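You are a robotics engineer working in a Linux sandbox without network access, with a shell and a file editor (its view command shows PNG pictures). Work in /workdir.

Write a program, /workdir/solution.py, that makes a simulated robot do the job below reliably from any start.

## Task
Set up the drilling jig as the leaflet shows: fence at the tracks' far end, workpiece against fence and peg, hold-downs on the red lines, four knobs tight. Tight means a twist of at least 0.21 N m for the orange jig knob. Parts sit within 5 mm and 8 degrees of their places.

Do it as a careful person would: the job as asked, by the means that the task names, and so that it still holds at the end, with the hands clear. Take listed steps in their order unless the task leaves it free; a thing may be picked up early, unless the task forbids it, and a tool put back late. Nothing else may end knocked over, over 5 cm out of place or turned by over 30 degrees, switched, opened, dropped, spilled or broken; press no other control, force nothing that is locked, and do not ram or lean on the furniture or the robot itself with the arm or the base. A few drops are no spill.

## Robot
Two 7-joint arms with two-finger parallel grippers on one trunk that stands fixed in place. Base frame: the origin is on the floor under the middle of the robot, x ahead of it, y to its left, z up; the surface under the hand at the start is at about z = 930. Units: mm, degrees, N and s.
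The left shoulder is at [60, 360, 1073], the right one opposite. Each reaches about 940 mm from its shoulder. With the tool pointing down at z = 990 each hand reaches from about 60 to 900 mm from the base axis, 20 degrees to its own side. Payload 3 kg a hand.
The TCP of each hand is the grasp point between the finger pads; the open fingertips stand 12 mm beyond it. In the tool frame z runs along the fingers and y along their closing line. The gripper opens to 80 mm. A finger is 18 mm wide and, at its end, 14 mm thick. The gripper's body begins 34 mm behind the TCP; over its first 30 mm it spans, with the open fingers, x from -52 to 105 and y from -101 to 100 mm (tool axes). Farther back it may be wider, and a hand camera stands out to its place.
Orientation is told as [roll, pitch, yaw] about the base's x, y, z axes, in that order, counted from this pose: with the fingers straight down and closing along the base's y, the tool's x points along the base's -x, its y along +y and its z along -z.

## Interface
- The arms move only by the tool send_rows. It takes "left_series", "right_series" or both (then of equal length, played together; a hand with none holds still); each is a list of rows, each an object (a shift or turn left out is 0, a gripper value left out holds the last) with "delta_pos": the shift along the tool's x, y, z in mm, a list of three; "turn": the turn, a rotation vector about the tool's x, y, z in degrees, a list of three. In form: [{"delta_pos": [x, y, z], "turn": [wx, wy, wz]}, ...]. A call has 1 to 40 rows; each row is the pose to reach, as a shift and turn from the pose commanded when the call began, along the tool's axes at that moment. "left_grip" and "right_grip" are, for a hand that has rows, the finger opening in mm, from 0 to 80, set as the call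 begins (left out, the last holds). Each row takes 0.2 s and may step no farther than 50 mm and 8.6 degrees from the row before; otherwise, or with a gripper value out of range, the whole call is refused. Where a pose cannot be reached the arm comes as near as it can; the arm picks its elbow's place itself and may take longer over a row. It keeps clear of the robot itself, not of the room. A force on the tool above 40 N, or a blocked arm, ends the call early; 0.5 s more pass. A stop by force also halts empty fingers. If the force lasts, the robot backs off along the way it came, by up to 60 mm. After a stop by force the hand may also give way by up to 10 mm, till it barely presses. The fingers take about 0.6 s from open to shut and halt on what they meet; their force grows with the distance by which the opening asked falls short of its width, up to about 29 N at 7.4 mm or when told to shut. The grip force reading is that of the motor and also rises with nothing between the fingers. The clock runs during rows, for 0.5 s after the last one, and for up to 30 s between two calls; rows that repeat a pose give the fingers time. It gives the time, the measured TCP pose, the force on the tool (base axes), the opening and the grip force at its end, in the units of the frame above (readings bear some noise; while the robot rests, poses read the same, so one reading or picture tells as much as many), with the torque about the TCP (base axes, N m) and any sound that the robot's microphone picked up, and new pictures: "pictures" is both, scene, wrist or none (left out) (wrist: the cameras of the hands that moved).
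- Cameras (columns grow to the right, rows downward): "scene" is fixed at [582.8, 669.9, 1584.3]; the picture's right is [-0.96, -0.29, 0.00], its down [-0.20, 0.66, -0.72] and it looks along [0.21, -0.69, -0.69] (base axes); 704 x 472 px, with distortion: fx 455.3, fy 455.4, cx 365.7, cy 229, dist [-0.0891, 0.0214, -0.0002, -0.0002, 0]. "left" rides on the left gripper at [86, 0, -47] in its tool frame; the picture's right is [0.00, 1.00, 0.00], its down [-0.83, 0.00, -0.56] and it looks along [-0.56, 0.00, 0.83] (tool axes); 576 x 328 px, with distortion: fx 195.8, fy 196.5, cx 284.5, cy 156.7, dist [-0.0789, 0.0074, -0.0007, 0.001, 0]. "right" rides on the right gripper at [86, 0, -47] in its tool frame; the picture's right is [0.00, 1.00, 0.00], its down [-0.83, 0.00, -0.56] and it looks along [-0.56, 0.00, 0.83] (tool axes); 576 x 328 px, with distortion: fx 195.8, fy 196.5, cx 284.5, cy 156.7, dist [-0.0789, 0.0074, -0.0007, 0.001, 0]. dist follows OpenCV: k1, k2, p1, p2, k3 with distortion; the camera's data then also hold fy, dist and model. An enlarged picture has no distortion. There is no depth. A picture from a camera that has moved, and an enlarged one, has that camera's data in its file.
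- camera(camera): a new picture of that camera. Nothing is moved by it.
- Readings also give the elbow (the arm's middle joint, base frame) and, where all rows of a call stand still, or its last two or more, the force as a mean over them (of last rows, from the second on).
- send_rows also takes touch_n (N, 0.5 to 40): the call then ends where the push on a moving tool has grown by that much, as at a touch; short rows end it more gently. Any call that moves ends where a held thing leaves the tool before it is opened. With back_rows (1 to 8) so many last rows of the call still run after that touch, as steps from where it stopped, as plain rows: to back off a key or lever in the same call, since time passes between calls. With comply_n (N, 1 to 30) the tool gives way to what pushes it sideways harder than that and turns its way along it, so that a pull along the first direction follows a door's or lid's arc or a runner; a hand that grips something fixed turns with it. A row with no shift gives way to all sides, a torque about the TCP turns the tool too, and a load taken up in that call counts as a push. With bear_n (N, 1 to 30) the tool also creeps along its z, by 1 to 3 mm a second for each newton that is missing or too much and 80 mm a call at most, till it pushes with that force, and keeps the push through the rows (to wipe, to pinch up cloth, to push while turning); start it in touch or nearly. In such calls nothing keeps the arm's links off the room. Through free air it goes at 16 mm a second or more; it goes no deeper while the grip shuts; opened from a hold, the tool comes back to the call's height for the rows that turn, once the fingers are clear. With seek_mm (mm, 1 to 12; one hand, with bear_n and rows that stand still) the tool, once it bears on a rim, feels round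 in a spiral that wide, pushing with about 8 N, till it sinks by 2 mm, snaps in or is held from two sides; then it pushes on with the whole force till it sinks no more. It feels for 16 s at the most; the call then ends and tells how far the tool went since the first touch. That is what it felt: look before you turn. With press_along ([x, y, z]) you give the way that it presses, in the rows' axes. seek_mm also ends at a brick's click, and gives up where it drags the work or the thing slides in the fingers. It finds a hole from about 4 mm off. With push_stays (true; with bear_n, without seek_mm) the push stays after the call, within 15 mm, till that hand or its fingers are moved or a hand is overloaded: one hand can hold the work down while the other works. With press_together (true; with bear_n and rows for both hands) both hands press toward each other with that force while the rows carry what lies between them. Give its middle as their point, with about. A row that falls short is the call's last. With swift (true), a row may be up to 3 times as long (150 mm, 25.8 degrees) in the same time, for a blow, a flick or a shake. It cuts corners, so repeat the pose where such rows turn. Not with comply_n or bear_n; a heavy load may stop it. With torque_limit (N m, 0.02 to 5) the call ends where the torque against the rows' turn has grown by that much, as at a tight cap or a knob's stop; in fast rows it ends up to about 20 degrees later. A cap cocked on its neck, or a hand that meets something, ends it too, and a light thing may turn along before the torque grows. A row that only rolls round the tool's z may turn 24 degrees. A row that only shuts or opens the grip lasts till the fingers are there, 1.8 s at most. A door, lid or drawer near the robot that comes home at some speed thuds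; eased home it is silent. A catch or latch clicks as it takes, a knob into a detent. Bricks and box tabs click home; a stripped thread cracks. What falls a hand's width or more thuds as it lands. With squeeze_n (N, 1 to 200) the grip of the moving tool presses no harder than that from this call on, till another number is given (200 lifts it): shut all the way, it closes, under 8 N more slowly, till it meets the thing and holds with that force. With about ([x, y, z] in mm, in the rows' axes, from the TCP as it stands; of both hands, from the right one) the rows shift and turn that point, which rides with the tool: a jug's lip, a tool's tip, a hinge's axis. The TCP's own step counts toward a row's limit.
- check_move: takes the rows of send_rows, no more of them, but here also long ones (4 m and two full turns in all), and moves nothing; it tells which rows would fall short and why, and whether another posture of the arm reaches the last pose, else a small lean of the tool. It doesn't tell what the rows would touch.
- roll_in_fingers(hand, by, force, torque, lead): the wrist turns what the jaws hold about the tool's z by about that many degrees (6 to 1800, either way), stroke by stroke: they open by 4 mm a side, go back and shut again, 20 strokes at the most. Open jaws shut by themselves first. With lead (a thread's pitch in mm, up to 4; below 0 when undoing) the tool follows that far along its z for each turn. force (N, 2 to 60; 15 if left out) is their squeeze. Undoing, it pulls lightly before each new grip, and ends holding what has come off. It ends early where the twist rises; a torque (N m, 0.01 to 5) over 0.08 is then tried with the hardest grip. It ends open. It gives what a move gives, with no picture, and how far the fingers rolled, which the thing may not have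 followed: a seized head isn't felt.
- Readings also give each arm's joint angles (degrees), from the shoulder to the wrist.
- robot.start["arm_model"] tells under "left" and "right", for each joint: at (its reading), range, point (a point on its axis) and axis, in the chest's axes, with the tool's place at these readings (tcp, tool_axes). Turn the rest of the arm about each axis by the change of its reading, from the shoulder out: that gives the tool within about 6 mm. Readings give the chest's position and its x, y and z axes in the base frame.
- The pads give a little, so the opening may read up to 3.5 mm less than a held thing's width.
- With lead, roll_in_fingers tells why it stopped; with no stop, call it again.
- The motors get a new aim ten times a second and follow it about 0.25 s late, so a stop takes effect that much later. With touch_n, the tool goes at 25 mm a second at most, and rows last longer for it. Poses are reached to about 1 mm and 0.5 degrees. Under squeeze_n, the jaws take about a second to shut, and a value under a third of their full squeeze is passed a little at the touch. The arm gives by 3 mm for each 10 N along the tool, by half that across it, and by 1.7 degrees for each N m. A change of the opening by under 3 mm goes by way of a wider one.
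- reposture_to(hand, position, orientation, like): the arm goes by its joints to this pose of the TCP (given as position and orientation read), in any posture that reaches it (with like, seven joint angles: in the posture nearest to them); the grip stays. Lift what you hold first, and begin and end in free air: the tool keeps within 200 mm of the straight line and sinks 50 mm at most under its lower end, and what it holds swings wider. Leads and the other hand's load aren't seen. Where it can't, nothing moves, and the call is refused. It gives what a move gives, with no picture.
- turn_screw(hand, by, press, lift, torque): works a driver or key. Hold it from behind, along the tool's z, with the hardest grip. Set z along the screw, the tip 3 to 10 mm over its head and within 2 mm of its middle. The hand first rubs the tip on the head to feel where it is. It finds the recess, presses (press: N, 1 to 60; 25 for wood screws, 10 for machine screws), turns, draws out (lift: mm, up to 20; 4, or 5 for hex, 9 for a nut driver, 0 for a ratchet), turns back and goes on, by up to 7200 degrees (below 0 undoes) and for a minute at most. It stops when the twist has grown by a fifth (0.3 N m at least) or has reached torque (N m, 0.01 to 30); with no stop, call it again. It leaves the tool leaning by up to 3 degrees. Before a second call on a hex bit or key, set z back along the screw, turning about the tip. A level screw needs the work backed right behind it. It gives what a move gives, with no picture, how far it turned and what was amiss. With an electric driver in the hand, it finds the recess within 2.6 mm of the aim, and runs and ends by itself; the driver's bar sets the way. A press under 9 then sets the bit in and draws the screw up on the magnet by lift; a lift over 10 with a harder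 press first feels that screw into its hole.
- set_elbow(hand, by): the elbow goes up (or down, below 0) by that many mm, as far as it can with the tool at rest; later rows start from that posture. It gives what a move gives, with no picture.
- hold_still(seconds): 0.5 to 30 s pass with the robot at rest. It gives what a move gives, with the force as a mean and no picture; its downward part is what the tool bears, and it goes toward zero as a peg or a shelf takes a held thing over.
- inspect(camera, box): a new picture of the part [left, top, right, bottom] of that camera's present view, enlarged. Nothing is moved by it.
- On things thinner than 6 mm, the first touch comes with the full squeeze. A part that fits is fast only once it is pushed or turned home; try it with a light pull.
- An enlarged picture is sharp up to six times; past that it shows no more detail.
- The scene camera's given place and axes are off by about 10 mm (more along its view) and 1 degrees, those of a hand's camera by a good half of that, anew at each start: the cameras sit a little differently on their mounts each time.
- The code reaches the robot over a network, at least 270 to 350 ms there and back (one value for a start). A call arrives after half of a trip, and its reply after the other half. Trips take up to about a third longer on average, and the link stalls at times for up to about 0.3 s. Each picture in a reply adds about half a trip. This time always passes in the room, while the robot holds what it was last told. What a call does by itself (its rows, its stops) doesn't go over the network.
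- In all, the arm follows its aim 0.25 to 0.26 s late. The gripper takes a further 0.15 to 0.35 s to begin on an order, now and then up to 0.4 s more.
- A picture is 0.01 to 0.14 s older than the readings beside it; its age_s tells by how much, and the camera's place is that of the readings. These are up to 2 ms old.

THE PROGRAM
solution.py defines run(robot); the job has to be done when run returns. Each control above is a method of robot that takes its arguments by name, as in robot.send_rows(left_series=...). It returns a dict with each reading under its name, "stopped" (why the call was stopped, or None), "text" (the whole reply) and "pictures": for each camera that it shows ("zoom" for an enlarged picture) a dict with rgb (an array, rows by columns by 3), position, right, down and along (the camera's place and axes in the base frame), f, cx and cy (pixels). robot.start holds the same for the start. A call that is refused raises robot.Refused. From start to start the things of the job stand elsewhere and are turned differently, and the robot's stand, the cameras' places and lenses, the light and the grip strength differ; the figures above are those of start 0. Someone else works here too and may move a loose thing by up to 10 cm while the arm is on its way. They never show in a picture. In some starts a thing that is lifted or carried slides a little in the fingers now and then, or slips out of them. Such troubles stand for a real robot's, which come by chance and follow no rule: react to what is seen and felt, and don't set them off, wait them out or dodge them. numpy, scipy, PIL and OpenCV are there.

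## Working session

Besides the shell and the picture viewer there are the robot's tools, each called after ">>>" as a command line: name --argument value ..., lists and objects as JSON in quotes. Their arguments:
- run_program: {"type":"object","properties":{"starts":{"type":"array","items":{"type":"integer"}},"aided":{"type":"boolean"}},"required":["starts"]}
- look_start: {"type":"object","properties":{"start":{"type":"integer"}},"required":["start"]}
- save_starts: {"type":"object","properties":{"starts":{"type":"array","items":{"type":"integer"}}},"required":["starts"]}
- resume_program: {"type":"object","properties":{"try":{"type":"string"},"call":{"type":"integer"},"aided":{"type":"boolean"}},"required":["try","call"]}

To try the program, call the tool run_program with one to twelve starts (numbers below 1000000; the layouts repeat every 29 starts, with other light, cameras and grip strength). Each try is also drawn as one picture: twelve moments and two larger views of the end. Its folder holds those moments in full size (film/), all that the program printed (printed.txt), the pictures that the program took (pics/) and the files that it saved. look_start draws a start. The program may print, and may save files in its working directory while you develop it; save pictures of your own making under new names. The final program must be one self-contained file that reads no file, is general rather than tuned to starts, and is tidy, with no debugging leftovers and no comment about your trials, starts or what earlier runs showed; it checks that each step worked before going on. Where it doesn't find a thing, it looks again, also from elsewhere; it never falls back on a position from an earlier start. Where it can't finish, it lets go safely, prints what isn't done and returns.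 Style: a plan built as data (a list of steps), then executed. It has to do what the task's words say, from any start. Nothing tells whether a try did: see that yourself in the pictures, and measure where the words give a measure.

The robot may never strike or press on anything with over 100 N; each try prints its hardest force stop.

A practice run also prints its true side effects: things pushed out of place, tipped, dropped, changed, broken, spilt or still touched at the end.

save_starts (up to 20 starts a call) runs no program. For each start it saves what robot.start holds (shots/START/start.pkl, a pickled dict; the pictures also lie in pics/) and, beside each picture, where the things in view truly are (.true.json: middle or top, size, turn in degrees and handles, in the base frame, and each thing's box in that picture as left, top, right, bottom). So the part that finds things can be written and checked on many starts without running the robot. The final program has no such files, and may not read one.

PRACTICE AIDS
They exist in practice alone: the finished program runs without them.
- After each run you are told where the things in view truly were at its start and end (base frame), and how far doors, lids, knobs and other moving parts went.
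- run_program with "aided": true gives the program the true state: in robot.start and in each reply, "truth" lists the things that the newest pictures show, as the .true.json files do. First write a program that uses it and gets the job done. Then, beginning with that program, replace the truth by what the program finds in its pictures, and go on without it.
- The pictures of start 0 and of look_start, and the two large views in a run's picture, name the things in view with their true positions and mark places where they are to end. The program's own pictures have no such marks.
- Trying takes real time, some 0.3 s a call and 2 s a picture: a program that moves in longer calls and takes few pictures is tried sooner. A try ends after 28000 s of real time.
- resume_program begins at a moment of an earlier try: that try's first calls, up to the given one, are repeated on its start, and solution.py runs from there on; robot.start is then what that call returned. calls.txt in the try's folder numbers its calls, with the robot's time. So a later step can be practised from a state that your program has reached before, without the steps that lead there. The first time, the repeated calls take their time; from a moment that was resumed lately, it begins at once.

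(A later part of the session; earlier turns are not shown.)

```bash
cd /workdir; wc -l src/*; ls dev | head -100; ls runs | tail -15
```

```text
   187 src/a_geometry.py
   104 src/b_parts.py
   303 src/c_vision.py
   104 src/d_room.py
   216 src/e_hand.py
   293 src/f_cell.py
   152 src/g_plan.py
   232 src/h_skills.py
   386 src/i_jobs.py
    97 src/j_run.py
  2074 total
_all.py
build.py
cal0.npy
cal0.py
cal1.py
cal2.py
cal3.py
ed.py
fin.py
fing.py
gather.py
hooks.py
ld.py
lg.sh
lib0.py
loads_a.pkl
loads_b.pkl
mont.py
mounts.pkl
mounts_fix.pkl
off.py
p1.py
res_bolt.pkl
res_fence.pkl
res_hold.pkl
res_knob.pkl
res_peg.pkl
res_work.pkl
rp.py
sm.sh
t1.py
t10.py
t11.py
t12.py
t13.py
t14.py
t15.py
t16.py
t17.py
t18.py
t19.py
t2.py
t20.py
t21.py
t22.py
t23.py
t24.py
t25.py
t26.py
t27.py
t3.py
t30.py
t31.py
t32.pkl
t32.py
t33.py
t34.py
t4.py
t5.py
t6.py
t7.py
t8.py
t9.py
tails
tri.py
truth.py
021_start49
021_start51
021_start56
022_start29
022_start30
022_start33
022_start35
022_start37
022_start39
022_start42
022_start44
022_start45
022_start49
022_start51
022_start56
```

```bash
cd /workdir; cat src/a_geometry.py src/b_parts.py
```

```text
"""Set up the drilling jig with two arms: peg, bolts, fence, workpiece, hold-downs and knobs.

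Parts are found by fitting their outlines to hand-camera pictures. A planner picks hand and
grip, and sets a part down on the table for a new grip where one grip can't do the whole move.
Units are mm, degrees and N; a pose is a 4 x 4 matrix.
"""
import contextlib
import functools
import itertools
from dataclasses import dataclass, field

import cv2
import numpy as np
from scipy.ndimage import gaussian_filter1d, maximum_filter1d
from scipy.spatial.transform import Rotation

X, Y, Z = np.eye(3)


class Trouble(Exception):
    """Something didn't work; the step may be tried again."""


# ---------------------------------------------------------------- poses

def shift(*offset):
    pose = np.eye(4)
    pose[:3, 3] = np.ravel(offset)
    return pose


def turn(vector, about=(0, 0, 0)):
    """Turn by a rotation vector round a point."""
    pose = np.eye(4)
    pose[:3, :3] = cv2.Rodrigues(np.radians(np.asarray(vector, float)))[0]
    pose[:3, 3] = about - pose[:3, :3] @ about
    return pose


def inverse(pose):
    return np.linalg.inv(pose)


def place_of(pose):
    return pose[..., :3, 3]


def apply(pose, points):
    return points @ np.swapaxes(pose[..., :3, :3], -1, -2) + pose[..., None, :3, 3]


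def difference(a, b):
    """Shift and rotation vector from pose a to pose b, in a's axes."""
    step = inverse(a) @ b
    return np.r_[place_of(step), Rotation.from_matrix(step[:3, :3]).as_rotvec(degrees=True)]


def distance(a, b):
    """How far two poses lie apart, in mm and in degrees."""
    return np.linalg.norm(difference(a, b).reshape(2, 3), axis=1)


def unit(v):
    return v / np.maximum(np.linalg.norm(v, axis=-1, keepdims=True), 1e-9)


def dot(a, b):
    return (a * b).sum(-1)


def wrap(angle):
    return (angle + 180) % 360 - 180


def heading(v):
    return np.degrees(np.arctan2(v[..., 1], v[..., 0]))


def lean_of(pose):
    """Angle between a pose's z and the vertical, up or down."""
    return np.degrees(np.arccos(np.clip(abs(pose[..., 2, 2]), 0, 1)))


def grid(*axes):
    return np.array(list(itertools.product(*axes)), float)


def span(half, step):
    count = int(half / step + 1e-6)
    return np.arange(-count, count + 1) * step


# ---------------------------------------------------------------- shapes

def rectangle(x0, x1, y0, y1):
    return np.array([(x0, y0), (x1, y0), (x1, y1), (x0, y1)], float)


def circle(radius, x=0, y=0, corners=24):
    """Polygon with that radius, which may be a function of the angle."""
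    angle = np.arange(corners) * 2 * np.pi / corners
    radius = radius(angle) if callable(radius) else radius
    return np.c_[x + radius * np.cos(angle), y + radius * np.sin(angle)]


def sides(polygon):
    along = np.roll(polygon, -1, 0) - polygon
    return along, unit(np.c_[along[:, 1], -along[:, 0]])


class Shape:
    """A thing made of prisms along its z, as edge points and as convex blocks."""

    def __init__(self, tone=None, pitch=3.0, bevel=0.0):
        self.tone, self.pitch, self.bevel = tone, pitch, bevel
        self.edges = np.zeros((0, 4, 3))      # point, direction and the two faces' normals
        self.smooth = np.zeros(0, bool)       # an edge only where it is the contour
        self.tones = np.zeros(0, int)
        self.blocks, self.planes = [], np.zeros((0, 14, 4))

    def line(self, a, b, first, second, smooth=False, tone=None):
        a, b = np.array(a, float), np.array(b, float)
        count = max(1, round(np.linalg.norm(b - a) / self.pitch))
        inset = self.bevel * np.add(first, second) * (1 - np.dot(first, second))
        rows = [(a - inset + (b - a) * (k + .5) / count, unit(b - a), first, second) for k in range(count)]
        self.edges = np.r_[self.edges, rows]
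        self.smooth = np.r_[self.smooth, [smooth] * count]
        self.tones = np.r_[self.tones, [TONES.index(tone or self.tone)] * count]
        return self

    def ring(self, polygon, z, face, rim=1):
        """Edges round a face; with rim = 0 they lie flat in it, as round a hole."""
        for a, along, out in zip(polygon, *sides(polygon)):
            self.line((*a, z), (*(a + along), z), face, (*out, 0) if rim else face)
        return self

    def block(self, polygon, z0, z1):
        """A convex piece that hides what lies behind it and is in the hand's way."""
        self.blocks.append(np.array([(*p, z) for z in (z0, z1) for p in polygon], float))
        polygon = polygon[::int(np.ceil(len(polygon) / 12))]
        out = sides(polygon)[1]
        planes = np.r_[np.c_[out, 0 * out[:, 0], dot(out, polygon)], [(0, 0, 1, z1), (0, 0, -1, -z0)]]
        self.planes = np.r_[self.planes, [np.resize(planes, (14, 4))]]
        return self

    def prism(self, polygon, z0, z1, cores=None, lid=True):
        self.ring(polygon, z0, -Z)
        if lid:
            self.ring(polygon, z1, Z)
        out = np.c_[sides(polygon)[1], 0 * polygon[:, 0]]
        for corner, first, second in zip(polygon, np.roll(out, 1, 0), out):
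            if np.cross(first, second)[2] > 0:
                self.line((*corner, z0), (*corner, z1), first, second, first @ second > .8)
        for core in cores or [polygon]:
            self.block(core, z0, z1)
        return self

    def stripe(self, a, b, half, tone):
        """The two long edges of a coloured stripe in an upper face."""
        across = unit(np.cross(Z, np.subtract(b, a)))
        for out in (across, -across):
            self.line(a + half * out, b + half * out, Z, out, tone=tone)
        return self

    @property
    def corners(self):
        return np.concatenate(self.blocks)

    @property
    def middle(self):
        return (self.corners.min(0) + self.corners.max(0)) / 2

    def crossed(self, origin, points, near, far):
        """Which rays from origin run through the shape between near and far mm past the points."""
        rays = unit(points - origin)
        normals, limits = self.planes[..., :3], self.planes[..., 3] - .35
        rate = np.einsum('nj,bkj->nbk', rays, normals)
        room = limits - np.einsum('nj,bkj->nbk', points, normals)
        depth = room / np.where(abs(rate) < 1e-9, 1e-9, rate)
        enter = np.where(rate < -1e-9, depth, near).max(2, initial=near)
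        leave = np.where(rate < -1e-9, far, depth).min(2, initial=far)
        return (enter < leave).any(1)

    def depth(self, points):
        """How deep points lie inside; below 0 outside."""
        room = self.planes[..., 3] - np.einsum('...j,bkj->...bk', points, self.planes[..., :3])
        return room.min(-1).max(-1)


# ---------------------------------------------------------------- the jig's measures
# The table's frame lies in the middle of its top, x along the tracks toward their far end.
# A part's frame lies in the middle of its foot, z up as it stands in the jig.

# A material's hues (red against green, green against blue) beside the table top's: from, to, width.
HUES = dict(blue=((-.22, -.38), (-.8, -1.1), .2), orange=((.47, .36), (.72, 1.1), .11), red=((.55, .08), (.8, .2), .14),
            cherry=((.28, .14), (.37, .22), .07), walnut=((.15, .03), (.22, .09), .05),
            steel=((-.075, -.125), (-.035, -.11), .035))
TONES = [None, *HUES]
BENCH, BOARD, TRACK_FLOOR = -48, -36, -10.5
TRACK_Y, TRACK_ENTRY, TRACK_END, RED_LINE = 100, -120, 97.5, 20
PEG_HOLE, PEG_DEPTH = (48, 73.3), 20
BOLT_LENGTH, BOLT_HEAD, PITCH, CLAMP_HEIGHT = 49, 12, 1.25, 32
FAR_END = TRACK_END - BOLT_HEAD


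def table_shape():
    shape = Shape(pitch=6).prism(rectangle(-120, 120, -150, 150), BOARD, 0)
    shape.ring(circle(8.4, *PEG_HOLE, 12), 0, Z, rim=0)
    for y in (TRACK_Y, -TRACK_Y):
        shape.stripe((TRACK_ENTRY + 2, y, 0), (TRACK_END - 2, y, 0), 13, 'blue')
        for side in (1, -1):
            shape.stripe((RED_LINE, y + side * 15, .2), (RED_LINE, y + side * 47, .2), 1.28, 'red')
            shape.line((TRACK_END, y + side * 7, 0), (TRACK_END, y + side * 13, 0), Z, X, tone='blue')
    return shape


def knob_shape():
    star = circle(lambda a: 15.6 - 1.75 * np.cos(6 * a), corners=72)
    cores = [star[np.add.outer([k, k + 24, k + 48], [-3, -1, 1, 3]).ravel()] for k in (6, 18)]
    shape = Shape('orange', 3, .1).prism(star, 8.5, 21.9, cores).prism(circle(10), 0, 8.5)
    return shape.ring(circle(4.7, corners=12), 21.9, Z, rim=0).ring(circle(4.4, corners=12), 0, -Z, rim=0)


def bolt_shape():
    head = np.array([(12, -6.6), (12, 6.6), (9.1, 9.5), (-9.1, 9.5), (-12, 6.6), (-12, -6.6), (-9.1, -9.5), (9.1, -9.5)])
    shape = Shape(None, 2.5, .15).prism(head, 0, 5.9).prism(circle(3.88, corners=16), 5.9, BOLT_LENGTH - 1, lid=False)
    return shape.ring(circle(3.15, corners=16), BOLT_LENGTH + .1, Z)


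def hold_down_shape():
    shape = Shape('blue', 3, .1).prism(rectangle(-32, 49.8, -12, 12), 19.8, 31.7)
    shape.prism(rectangle(-32, -20.3, -12, 12), .2, 19.8)
    return shape.ring(circle(5.05, corners=12), 31.7, Z, rim=0).ring(circle(5.05, corners=12), 19.8, -Z, rim=0)


def fence_shape():
    shape = Shape('walnut', 6, .3).prism(rectangle(-25, 25, -140, 140), 0, 32)
    for y, (z, face) in itertools.product((TRACK_Y, -TRACK_Y), ((32, Z), (0, -Z))):
        shape.ring(circle(5.2, 0, y, 12), z, face, rim=0)
    return shape


def table_markings():
    """The table's sides, tracks and red lines, which have the colours of parts."""
    shape = Shape()
    for side in (1, -1):
        shape.block(rectangle(-120, 120, side * 150 - .5, side * 150 + .5), BOARD, 0)
        shape.block(rectangle(side * 120 - .5, side * 120 + .5, -150, 150), BOARD, 0)
        shape.block(rectangle(TRACK_ENTRY, TRACK_END, side * TRACK_Y - 13, side * TRACK_Y + 13), -1, 0)
        shape.block(rectangle(RED_LINE - 1.3, RED_LINE + 1.3, side * TRACK_Y - 48, side * TRACK_Y + 48), -1, 0)
    return shape


TABLE, MARKINGS = table_shape(), table_markings()


@dataclass
class Kind:
    shape: Shape
    tone: str
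    count: int
    rests: list        # (how it can lie, the yaws worth trying)
    doubt: float = .12  # how much better a leaning pose must fit than a flat one

    @property
    def size(self):
        return np.linalg.norm(np.ptp(self.shape.corners, axis=0))


def lying(vector, period, step):
    return turn(np.array(vector, float)), np.arange(0, period, step)


KINDS = dict(
    fence=Kind(fence_shape(), 'walnut', 1, [lying(0 * Z, 180, 3)]),
    work=Kind(Shape('cherry', 5, .4).prism(rectangle(-28, 28, -65, 65), 0, 20), 'cherry', 1, [lying(0 * Z, 180, 5)]),
    hold=Kind(hold_down_shape(), 'blue', 2,
              [lying(pitch * Y, 360, 10) for pitch in (25, 12, 0, -16, -90)] +
              [lying(roll * X, 360, 10) for roll in (30, -30, 60, -60, 90, -90, 180)], .02),
    knob=Kind(knob_shape(), 'orange', 4, [lying(0 * Z, 60, 12), lying(180 * X, 60, 12), lying(90 * Y, 360, 12)]),
    peg=Kind(Shape('red', 2.5, .4).prism(circle(8), 0, 45), 'red', 1, [lying(0 * Z, 1, 1), lying(90 * Y, 180, 10)]),
    bolt=Kind(bolt_shape(), 'steel', 4, [lying(0 * Z, 180, 12), lying(98 * X, 360, 9), lying(101 * Y, 360, 9)]))


@functools.lru_cache(32)
def gripper_shape(gap):
    shape = Shape().block(rectangle(-30, 30, -101, 101), -100, -34)
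    for side in (1, -1):
        for x, y0, y1, z0, z1 in ((10, 0, 15, -8, 12.5), (11, 3, 21, -21, -8), (12, 0, 28, -34, -21)):
            shape.block(rectangle(-x, x, *sorted(side * (gap / 2 + np.array([y0, y1])))), z0, z1)
    return shape
```

```bash
cd /workdir; cat src/c_vision.py src/d_room.py
```

```text
# ---------------------------------------------------------------- seeing

# Nominal place of a hand camera in its tool's frame; columns: right, down, along, position.
MOUNT = np.array([[0, -.8267, -.5627, 86], [1, 0, 0, 0], [0, -.5627, .8267, -47], [0, 0, 0, 1]])
MOUNT[:3, :3] = Rotation.from_matrix(MOUNT[:3, :3]).as_matrix()
OPPONENTS = np.float32([[1 / 3, 1, 0], [1 / 3, -1, 1], [1 / 3, 0, -1]])     # rgb to brightness and two hues
RESTING = np.array([10, 10, .03, .03, .03, 15])                             # how far a pose may be off
LEANING = np.array([10, 10, 4, 7, 7, 15])
STRESS = np.float32([1, 2, 2])                                              # shadows change brightness, not hue


def sample(image, pixels):
    """Values at pixel places, between pixels too."""
    flat = pixels.reshape(len(pixels), -1, 2).astype(np.float32)
    values = cv2.remap(image, flat, None, cv2.INTER_LINEAR, borderMode=cv2.BORDER_REPLICATE)
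    return values.reshape(pixels.shape[:-1] + image.shape[2:])


class View:
    """An undistorted hand-camera picture and where it was taken from."""

    def __init__(self, picture, hand):
        self.hand, self.tool, self.gripper = hand, hand.at, gripper_shape(hand.gap)
        self.focal, self.centre = picture['f'], np.array([picture['cx'], picture['cy']]) - .5
        self.size = np.array(picture['rgb'].shape[1::-1])
        self.light = picture['rgb'].astype(np.float32) + 12
        self.colour = np.log(self.light) @ OPPONENTS
        self.maps = {}

    @property
    def camera(self):
        return self.tool @ self.hand.mount

    def project(self, points):
        """Pixels of points, and the mm that a pixel spans there."""
        seen = apply(inverse(self.camera), points)
        scale = np.maximum(seen[..., 2], 1) / self.focal
        return seen[..., :2] / scale[..., None] + self.centre, scale

    def rays(self, pixels):
        flat = (pixels - self.centre) / self.focal
        return np.c_[flat, np.ones(len(flat))] @ self.camera[:3, :3].T

    def on_level(self, pixels, z):
        rays, eye = self.rays(pixels), place_of(self.camera)
        return eye + rays * ((z - eye[2]) / np.minimum(rays[:, 2], -1e-3))[:, None]

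    def shows(self, pixels):
        return ((pixels > 2) & (pixels < self.size - 3)).all(-1)

    def tone(self, name):
        """How much each pixel looks like that material, from 0 to 1."""
        if name not in self.maps:
            start, end, width = HUES[name]
            hue = cv2.GaussianBlur(self.colour, None, .8)[..., 1:] - self.hand.cast - np.float32(start)
            run = np.float32(end) - np.float32(start)
            off = hue - np.clip(hue @ run / (run @ run), 0, 1)[..., None] * run
            self.maps[name] = 1 / (1 + (dot(off, off) / width ** 2) ** 2)
        return self.maps[name]

    def ridges(self, reduce):
        """Edge strength from 0 to 1 for eight directions, in the picture shrunk by reduce."""
        if reduce not in self.maps:
            small = cv2.resize(self.colour * STRESS, None, fx=1 / reduce, fy=1 / reduce, interpolation=cv2.INTER_AREA)
            small = cv2.GaussianBlur(small, None, .6)
            dx, dy = (cv2.Scharr(small, -1, *order) / 32 for order in ((1, 0), (0, 1)))
            xx, xy, yy = dot(dx, dx), dot(dx, dy), dot(dy, dy)
            strength = (xx + yy) / (xx + yy + .04 ** 2)
            layers = []
            for angle in np.arange(8) * np.pi / 8:
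                c, s = np.cos(angle), np.sin(angle)
                share = (c * c * xx + 2 * c * s * xy + s * s * yy) / (xx + yy + 1e-9)
                layers.append(cv2.dilate((share ** 3 * strength).astype(np.float32), np.ones((3, 3))))
            self.maps[reduce] = np.array(layers)
        return self.maps[reduce]

    def outline(self, shape, pose, others=()):
        """The shape's visible edges: points, pixels, outward normals, mm a pixel, tone on the contour."""
        eye = place_of(self.camera)
        local = place_of(inverse(pose) @ self.camera)
        point, along, first, second = np.moveaxis(shape.edges, 1, 0)
        faces = np.array([dot(first, local - point) > 0, dot(second, local - point) > 0])
        contour = faces[0] != faces[1]
        keep = np.flatnonzero(contour | (faces[0] & ~shape.smooth))
        keep = keep[~shape.crossed(local, point[keep], -999, -.3)]
        points = apply(pose, point[keep])
        pixels, scale = self.project(points)
        seen = self.shows(pixels)
        for other, where in [(self.gripper, self.tool), *others]:
            back = inverse(where)
            seen &= ~other.crossed(apply(back, eye[None])[0], apply(back, points), -999, -.8)
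        keep, points, pixels, scale = keep[seen], points[seen], pixels[seen], scale[seen]
        ahead, aside = (self.project(points + .05 * v[keep] @ pose[:3, :3].T)[0] - pixels
                        for v in (along, second if shape is TABLE else first + second))
        normals = unit(ahead)[:, ::-1] * (1, -1)
        normals *= np.where(dot(normals, aside) < 0, -1, 1)[:, None]
        free = shape is TABLE or contour[keep] & ~shape.crossed(local, point[keep], .3, 999)
        length = np.minimum(np.linalg.norm(ahead, axis=1) * scale / .05, 1)
        weight = length * np.where(free, 1, .5)
        return Outline(points, pixels, normals, scale, shape.tones[keep] * free, weight, seen.sum() / max(len(seen), 1))

    def tone_step(self, tones, inner, outer):
        """How much more of their tone the inner pixels have than the outer; 1 where there is no tone."""
        step = np.ones(inner.shape[:-1], np.float32)
        for k in set(tones) - {0}:
            image, rows = self.tone(TONES[k]), tones == k
            step[rows] = np.clip(sample(image, inner[rows]) - sample(image, outer[rows]), 0, 1)
        return step

    def match(self, outline, reach):
        """For each edge point the picture's edge within reach mm: its plane, the miss in mm, its worth."""
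        half = np.maximum(reach / outline.scale, 2.5)
        steps = np.linspace(-1.3, 1.3, 53)
        across = outline.normals[:, None]
        line = outline.pixels[:, None] + across * (half[:, None] * steps)[..., None]
        stride = half * (steps[1] - steps[0])
        tangent = across[..., ::-1] * (1, -1) * np.maximum(.5 / outline.scale, 1)[:, None, None]
        profile = sum(sample(self.light, line + k * tangent) for k in (-1, -.5, 0, .5, 1))
        profile = (profile / profile.mean(1, keepdims=True)) @ OPPONENTS * STRESS
        blur = max(1.0, .8 / np.median(stride))
        slope = np.linalg.norm(gaussian_filter1d(profile, blur, axis=1, order=1), axis=2) * blur * 2.5
        apart = across * np.maximum(.7 / outline.scale, 1.5)[:, None, None]
        step = self.tone_step(outline.tones, line - apart, line + apart)
        merit = slope * (.15 + step) * np.exp(-.5 * (steps / .8) ** 2)
        peak = np.zeros(slope.shape, bool)
        peak[:, 1:-1] = (slope[:, 1:-1] >= slope[:, 2:]) & (slope[:, 1:-1] > slope[:, :-2])
        rows, best = np.arange(len(half)), np.clip((merit * peak).argmax(1), 1, len(steps) - 2)
        left, top, right = (slope[rows, best + k] for k in (-1, 0, 1))
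        fine = np.clip((left - right) / np.minimum(2 * (left - 2 * top + right), -1e-9), -1, 1)
        found = line[rows, best] + outline.normals * (fine * stride)[:, None]
        planes = unit(np.cross(self.rays(found), self.rays(found + tangent[:, 0])))
        worth = top ** 2 / (top ** 2 + .08 ** 2) * (.3 + .7 * step[rows, best]) * peak[rows, best]
        return planes, dot(planes, outline.points - place_of(self.camera)), worth


@dataclass
class Outline:
    points: np.ndarray
    pixels: np.ndarray
    normals: np.ndarray
    scale: np.ndarray
    tones: np.ndarray
    weight: np.ndarray
    share: float    # how much of it is neither hidden by other things nor out of the picture


def pulls(view, shape, pose, reach, others):
    """One view's edges as linear equations on a shift and turn of the shape, and how well it fits."""
    outline = view.outline(shape, pose, others)
    if len(outline.points) < 8:
        return np.zeros((0, 3)), np.zeros((0, 3)), np.zeros(0), np.zeros(0), np.zeros(2)
    planes, miss, worth = view.match(outline, reach)
    blur = np.hypot(.12, .4 * outline.scale)
    weight = outline.weight * worth / (1 + (miss / np.maximum(reach / 2.5, blur)) ** 2) ** 2
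    weight *= 25 / max(outline.weight.sum(), 25) / np.hypot(blur, reach / 6) ** 2
    agree = outline.weight * worth * np.exp(-.5 * (miss / (2.2 * blur)) ** 2)
    return outline.points, planes, miss, weight, np.array([agree.sum(), outline.weight.sum()])


def slopes(points, planes, frame):
    """How the misses grow as the points shift and turn in a frame's axes."""
    turned = np.radians(np.cross(points - place_of(frame), planes))
    return np.c_[planes @ frame[:3, :3], turned @ frame[:3, :3]]


def moved(frame, step):
    return frame @ shift(step[:3]) @ turn(step[3:])


def fit(views, shape, pose, spread, reaches, others=(), frame=None):
    """Fit a shape's pose to the views; gives the pose and its score from 0 to 1.

    spread holds how far it is likely to be off, along and about the axes of frame.
    """
    frame = shift(apply(pose, shape.corners).mean(0)) if frame is None else frame
    held, total, stiffness = inverse(frame) @ pose, np.zeros(6), np.diag(1 / np.square(spread))
    for reach in reaches:
        normal, pull, score = stiffness.copy(), stiffness @ total, np.array([0, 1e-9])
        for view in views:
            points, planes, miss, weight, agree = pulls(view, shape, frame @ held, reach, others)
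            rows = slopes(points, planes, frame)
            normal += rows.T @ (rows * weight[:, None])
            pull += rows.T @ (miss * weight)
            score += agree
        step = -np.linalg.solve(normal, pull)
        frame, total = moved(frame, step), total + step
    return frame @ held, score[0] / score[1]


def search(view, shape, poses, offsets, step, others=()):
    """Try each pose at each offset; gives (score, pose) for each pose's best offset, best first."""
    scale = view.project(place_of(poses[0])[None])[1][0]
    reduce = max(1, round(step / scale * .8) / 2)
    ridges, results = view.ridges(reduce), []
    for pose in poses:
        outline = view.outline(shape, pose, others)
        if len(outline.points) < 12:
            continue
        some = slice(None, None, len(outline.points) // 70 + 1)
        pixels = view.project(outline.points[some, None] + offsets)[0]
        normals, weight = outline.normals[some, None], outline.weight[some]
        layer = np.round(heading(normals) / 22.5).astype(int) % 8
        u, v = np.moveaxis(np.clip((pixels + .5) / reduce, 0, np.array(ridges.shape[:0:-1]) - 1).astype(int), 2, 0)
        apart = normals * max(step, 2) / scale
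        tone = view.tone_step(outline.tones[some], pixels - apart, pixels + apart)
        scores = weight @ (ridges[layer, v, u] * (.3 + .7 * tone) * view.shows(pixels)) / (weight.sum() + 3)
        results.append((scores.max(), shift(offsets[scores.argmax()]) @ pose))
    return sorted(results, key=lambda result: -result[0])


def calibrate_roughly(views, table):
    """Shift the table and one camera's mount so that the places where its views show the table agree."""
    rows, misses = [], []
    for view in views:
        _, pose = search(view, TABLE, [table], grid(span(27, 3), span(27, 3), span(18, 6)), 3)[0]
        pose, _ = fit([view], TABLE, pose, (10, 10, 10, 1, 1, 2), (6, 4, 3, 2, 1.2))
        rows.append(np.c_[X, Y, -view.camera[:3, :3]])
        misses.append(place_of(pose) - place_of(table))
    step = np.linalg.lstsq(np.concatenate(rows), np.concatenate(misses), rcond=None)[0]
    views[0].hand.mount = views[0].hand.mount @ shift(step[2:])
    return shift(*step[:2], 0) @ table


def calibrate(views, table, reaches):
    """Fit the level table's pose and the mounts of the cameras that saw it; gives the pose and the views' scores."""
    hands = list(dict.fromkeys(view.hand for view in views))
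    spread = np.r_[50, 50, .02, .02, .02, 5, np.tile([10, 10, 15, .7, .7, .7], len(hands))]
    stiffness, total = np.diag(1 / spread ** 2), np.zeros(len(spread))
    for reach in reaches:
        normal, pull, scores = stiffness.copy(), stiffness @ total, []
        for view in views:
            points, planes, miss, weight, agree = pulls(view, TABLE, table, reach, ())
            rows, k = np.zeros((len(miss), len(spread))), 6 + 6 * hands.index(view.hand)
            rows[:, :6], rows[:, k:k + 6] = slopes(points, planes, table), -slopes(points, planes, view.camera)
            normal += rows.T @ (rows * 4 * weight[:, None])
            pull += rows.T @ (miss * 4 * weight)
            scores.append(agree[0] / max(agree[1], 1))
        step = -np.linalg.solve(normal, pull)
        table, total = moved(table, step[:6]), total + step
        for k, hand in enumerate(hands, 1):
            hand.mount = moved(hand.mount, step[6 * k:6 * k + 6])
    return table, scores


def locate(kind, views, centre, radius, ground, others):
    """The best-fitting pose of a part that lies within radius of centre, and its score."""
    shape, step = KINDS[kind].shape, max(2.0, radius / 7)
    levels = ground.levels(centre, radius + 15)
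    sight = centre - place_of(views[0].camera)

    def rest_on(pose, level):
        """The pose moved along the line of sight till it rests on the level."""
        return shift(sight / sight[2] * (level - apply(pose, shape.corners)[:, 2].min())) @ pose

    poses = [shift(centre) @ turn(Z * yaw) @ rest @ shift(-shape.middle) for rest, yaws in KINDS[kind].rests for yaw in yaws]
    poses = [rest_on(pose, np.mean(levels)) for pose in poses]
    starts = []
    for _, pose in search(views[0], shape, poses, grid(span(radius, step), span(radius, step), [0]), step, others):
        if len(starts) < 5 and all(distance(pose, other)[1] > 22 for other in starts):
            starts.append(pose)
    fits = [lay(kind, views, rest_on(pose, level), step, ground, others) for pose in starts for level in levels]
    return max(fits, key=lambda result: result[1], default=(None, 0))


def coloured(view, kind, pose):
    """Whether the upper side of a part at that pose has its colour, from 0 to 1."""
    shape = KINDS[kind].shape
    inside = apply(pose, np.concatenate([.6 * block + .4 * block.mean(0) for block in shape.blocks]))
    upper = inside[inside[:, 2] >= (inside[:, 2].min() + inside[:, 2].max()) / 2]
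    return min(sample(view.tone(KINDS[kind].tone), view.project(upper)[0]).mean() / .1, 1)


def lay(kind, views, pose, slack, ground, others):
    """Fit a lying part; it is let lean only if that fits clearly better, and it must rest on something."""
    shape, reaches = KINDS[kind].shape, np.geomspace(2 * slack, .7, 6)
    flat = fit(views, shape, pose, RESTING, reaches, others)
    free = fit(views, shape, flat[0], LEANING, np.r_[reaches, .7], others)
    shown = min(views[0].outline(shape, flat[0], others).share / .7, 1) * coloured(views[0], kind, flat[0])
    rated = [(pose, score * shown - doubt - .15 * (abs(ground.gap(shape, pose)) > 3.5))
             for (pose, score), doubt in ((flat, 0), (free, KINDS[kind].doubt))]
    return max(rated, key=lambda result: result[1])


def blobs(view, kind, hidden, ground):
    """Middles of the patches of a kind's colour that the known shapes don't explain, largest first."""
    shape, eye = KINDS[kind].shape, place_of(view.camera)
    mask = (view.tone(KINDS[kind].tone) > .5).astype(np.uint8)
    for other, pose in hidden:
        for block in other.blocks:
            pixels = np.clip(view.project(apply(pose, block))[0], -5000, 5000)
            hull = cv2.convexHull(pixels.round().astype(np.int32))
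            cv2.fillConvexPoly(mask, hull, 0)
            cv2.polylines(mask, [hull], True, 0, 4)
    mask = cv2.morphologyEx(mask, cv2.MORPH_OPEN, np.ones((2, 2), np.uint8))
    mask = cv2.morphologyEx(mask, cv2.MORPH_CLOSE, np.ones((5, 5), np.uint8))
    places, side = [], np.prod(np.sort(np.ptp(shape.corners, axis=0))[:2])
    for left, top, width, height, area in sorted(cv2.connectedComponentsWithStats(mask)[2][1:], key=lambda s: -s[4]):
        place = ground.hit(eye, view.rays(np.array([[left + width / 2, top + height / 2]]) - .5)[0], 10)
        if place is not None and .15 < area * view.project(place[None])[1][0] ** 2 / side < 25:
            places.append(place)
    return places


# ---------------------------------------------------------------- room for the hand

def skin(block, step):
    """Points on the faces of a box."""
    low, high = block.min(0), block.max(0)
    points = grid(*(np.linspace(a, b, int(np.ceil((b - a) / step)) + 1) for a, b in zip(low, high)))
    return points[((points == low) | (points == high)).any(1)]


FINGERS = np.concatenate([skin(block, 8) for block in gripper_shape(0).blocks[1:]])
FINGER_SIDES = np.repeat([1, -1], len(FINGERS) // 2)
BODY = np.concatenate([skin(np.array(box, float), step) for box, step in (
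    ([(-28, -101, -94), (28, 101, -34)], 15), ([(-52, -17, -82), (-30, 17, -46)], 17),
    ([(30, -16, -71), (97, 16, -39)], 17), ([(97, -16, -75), (111, 16, -56)], 17),
    ([(-45, -45, -207), (45, 45, -100)], 30))])


def finger_points(tools, gaps):
    return apply(tools, FINGERS) + (np.multiply.outer(gaps, FINGER_SIDES) / 2)[..., None] * tools[..., None, :3, 1]


def board_shape():
    """The parts board with its two holders, in the table's frame."""
    shape = Shape().block(rectangle(-150, 210, -375, 375), BENCH, BOARD)
    shape.block(rectangle(70, 110, 275, 315), BOARD, BOARD + 14)
    return shape.block(rectangle(50, 170, -218, -201), BOARD, BOARD + 21)


def bounds(table):
    """Where the hand must not go: the leaflet behind the board and the bench's ends."""
    ends = Shape().block(rectangle(-300, 400, 625, 900), BENCH, 250).block(rectangle(-300, 400, -900, -625), BENCH, 250)
    leaflet = Shape().block(rectangle(0, 200, -380, 400), 0, 330)
    return [(ends, table), (leaflet, table @ shift(238, 0, BENCH) @ turn(20 * Y))]


def on_bench(point):
    return point[0] < 232 and abs(point[1]) < 615


class Ground:
    """The height of everything on the bench, in cells of 1 mm of the base frame."""
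    CORNER, SIZE = np.array([300, -760]), np.array([880, 1520])

    def __init__(self, base, pieces):
        self.heights = {0: np.broadcast_to(base, self.SIZE).astype(np.float32, order='C')}
        for shape, pose in pieces:
            for block, planes in zip(shape.blocks, shape.planes):
                self.add(self.cells(apply(pose, block)), planes[:, :3] @ pose[:3, :3].T, planes[:, 3], place_of(pose))

    def cells(self, points):
        return np.clip(np.rint(points[..., :2] - self.CORNER).astype(int), 0, self.SIZE - 1)

    def add(self, cells, normals, limits, origin):
        (x0, y0), (x1, y1) = cells.min(0), cells.max(0) + 1
        x, y = np.ogrid[x0:x1, y0:y1]
        top, bottom = np.inf, -np.inf
        for nx, ny, nz, limit in np.unique(np.c_[normals, limits + normals @ origin], axis=0):
            z = (limit - nx * (x + self.CORNER[0]) - ny * (y + self.CORNER[1])) / (nz if abs(nz) > 1e-6 else 1e-6)
            top, bottom = (np.minimum(top, z), bottom) if nz >= -1e-6 else (top, np.maximum(bottom, z))
        patch = self.heights[0][x0:x1, y0:y1]
        np.maximum(patch, top, out=patch, where=top >= bottom)

    def grown(self, reach):
        """The highest ground within reach mm of each cell; for a negative reach the lowest."""
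        if reach not in self.heights:
            kernel = cv2.getStructuringElement(cv2.MORPH_RECT if reach % 2 == 0 else cv2.MORPH_CROSS, (3, 3))
            spread = cv2.dilate if reach > 0 else cv2.erode
            self.heights[reach] = spread(self.grown(reach - np.sign(reach)), kernel)
        return self.heights[reach]

    def above(self, points, reach=0):
        """How high points are over the ground within reach mm of them."""
        cells = self.cells(points)
        return points[..., 2] - self.grown(reach)[cells[..., 0], cells[..., 1]]

    def levels(self, centre, radius):
        """The heights of the larger flat surfaces round a place."""
        near = centre + grid(span(radius, 3), span(radius, 3), [0])
        heights, counts = np.unique((near[:, 2] - self.above(near)).round(1), return_counts=True)
        return heights[counts >= min(.08 * len(near), counts.max())][:3]

    def gap(self, shape, pose):
        """How far a shape floats over the ground or, below 0, is sunk into it."""
        points = apply(pose, shape.edges[:, 0])
        return max(self.above(points, 3).min(), 0) + min(self.above(points, -3).min(), 0)

    def hit(self, eye, ray, height):
        """Where a ray from the eye first comes within that height of the ground."""
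        points = eye + np.outer(np.arange(30, 700, 2), unit(ray))
        low = self.above(points, -2) < height
        return points[low.argmax()] if low.any() else None

    def crowding(self, tools, gaps):
        """What open-fingered tool poses cost for lack of room; infinite where the hand would touch."""
        costs = np.full(len(tools), np.inf)
        rough = np.flatnonzero(self.above(apply(tools, np.r_[FINGERS[::12], BODY[::12]])).min(-1) > 0)
        for rows in np.array_split(rough, len(rough) // 400 + 1):
            fingers, body = finger_points(tools[rows], gaps[rows]), apply(tools[rows], BODY)
            fits, roomy = ((self.above(fingers, side).min(-1) > low) & (self.above(body, side + 3).min(-1) > low + 3)
                           for side, low in ((2, 1), (7, 2.2)))
            costs[rows] = np.where(roomy, 0, np.where(fits, 4, np.inf))
        return costs
```

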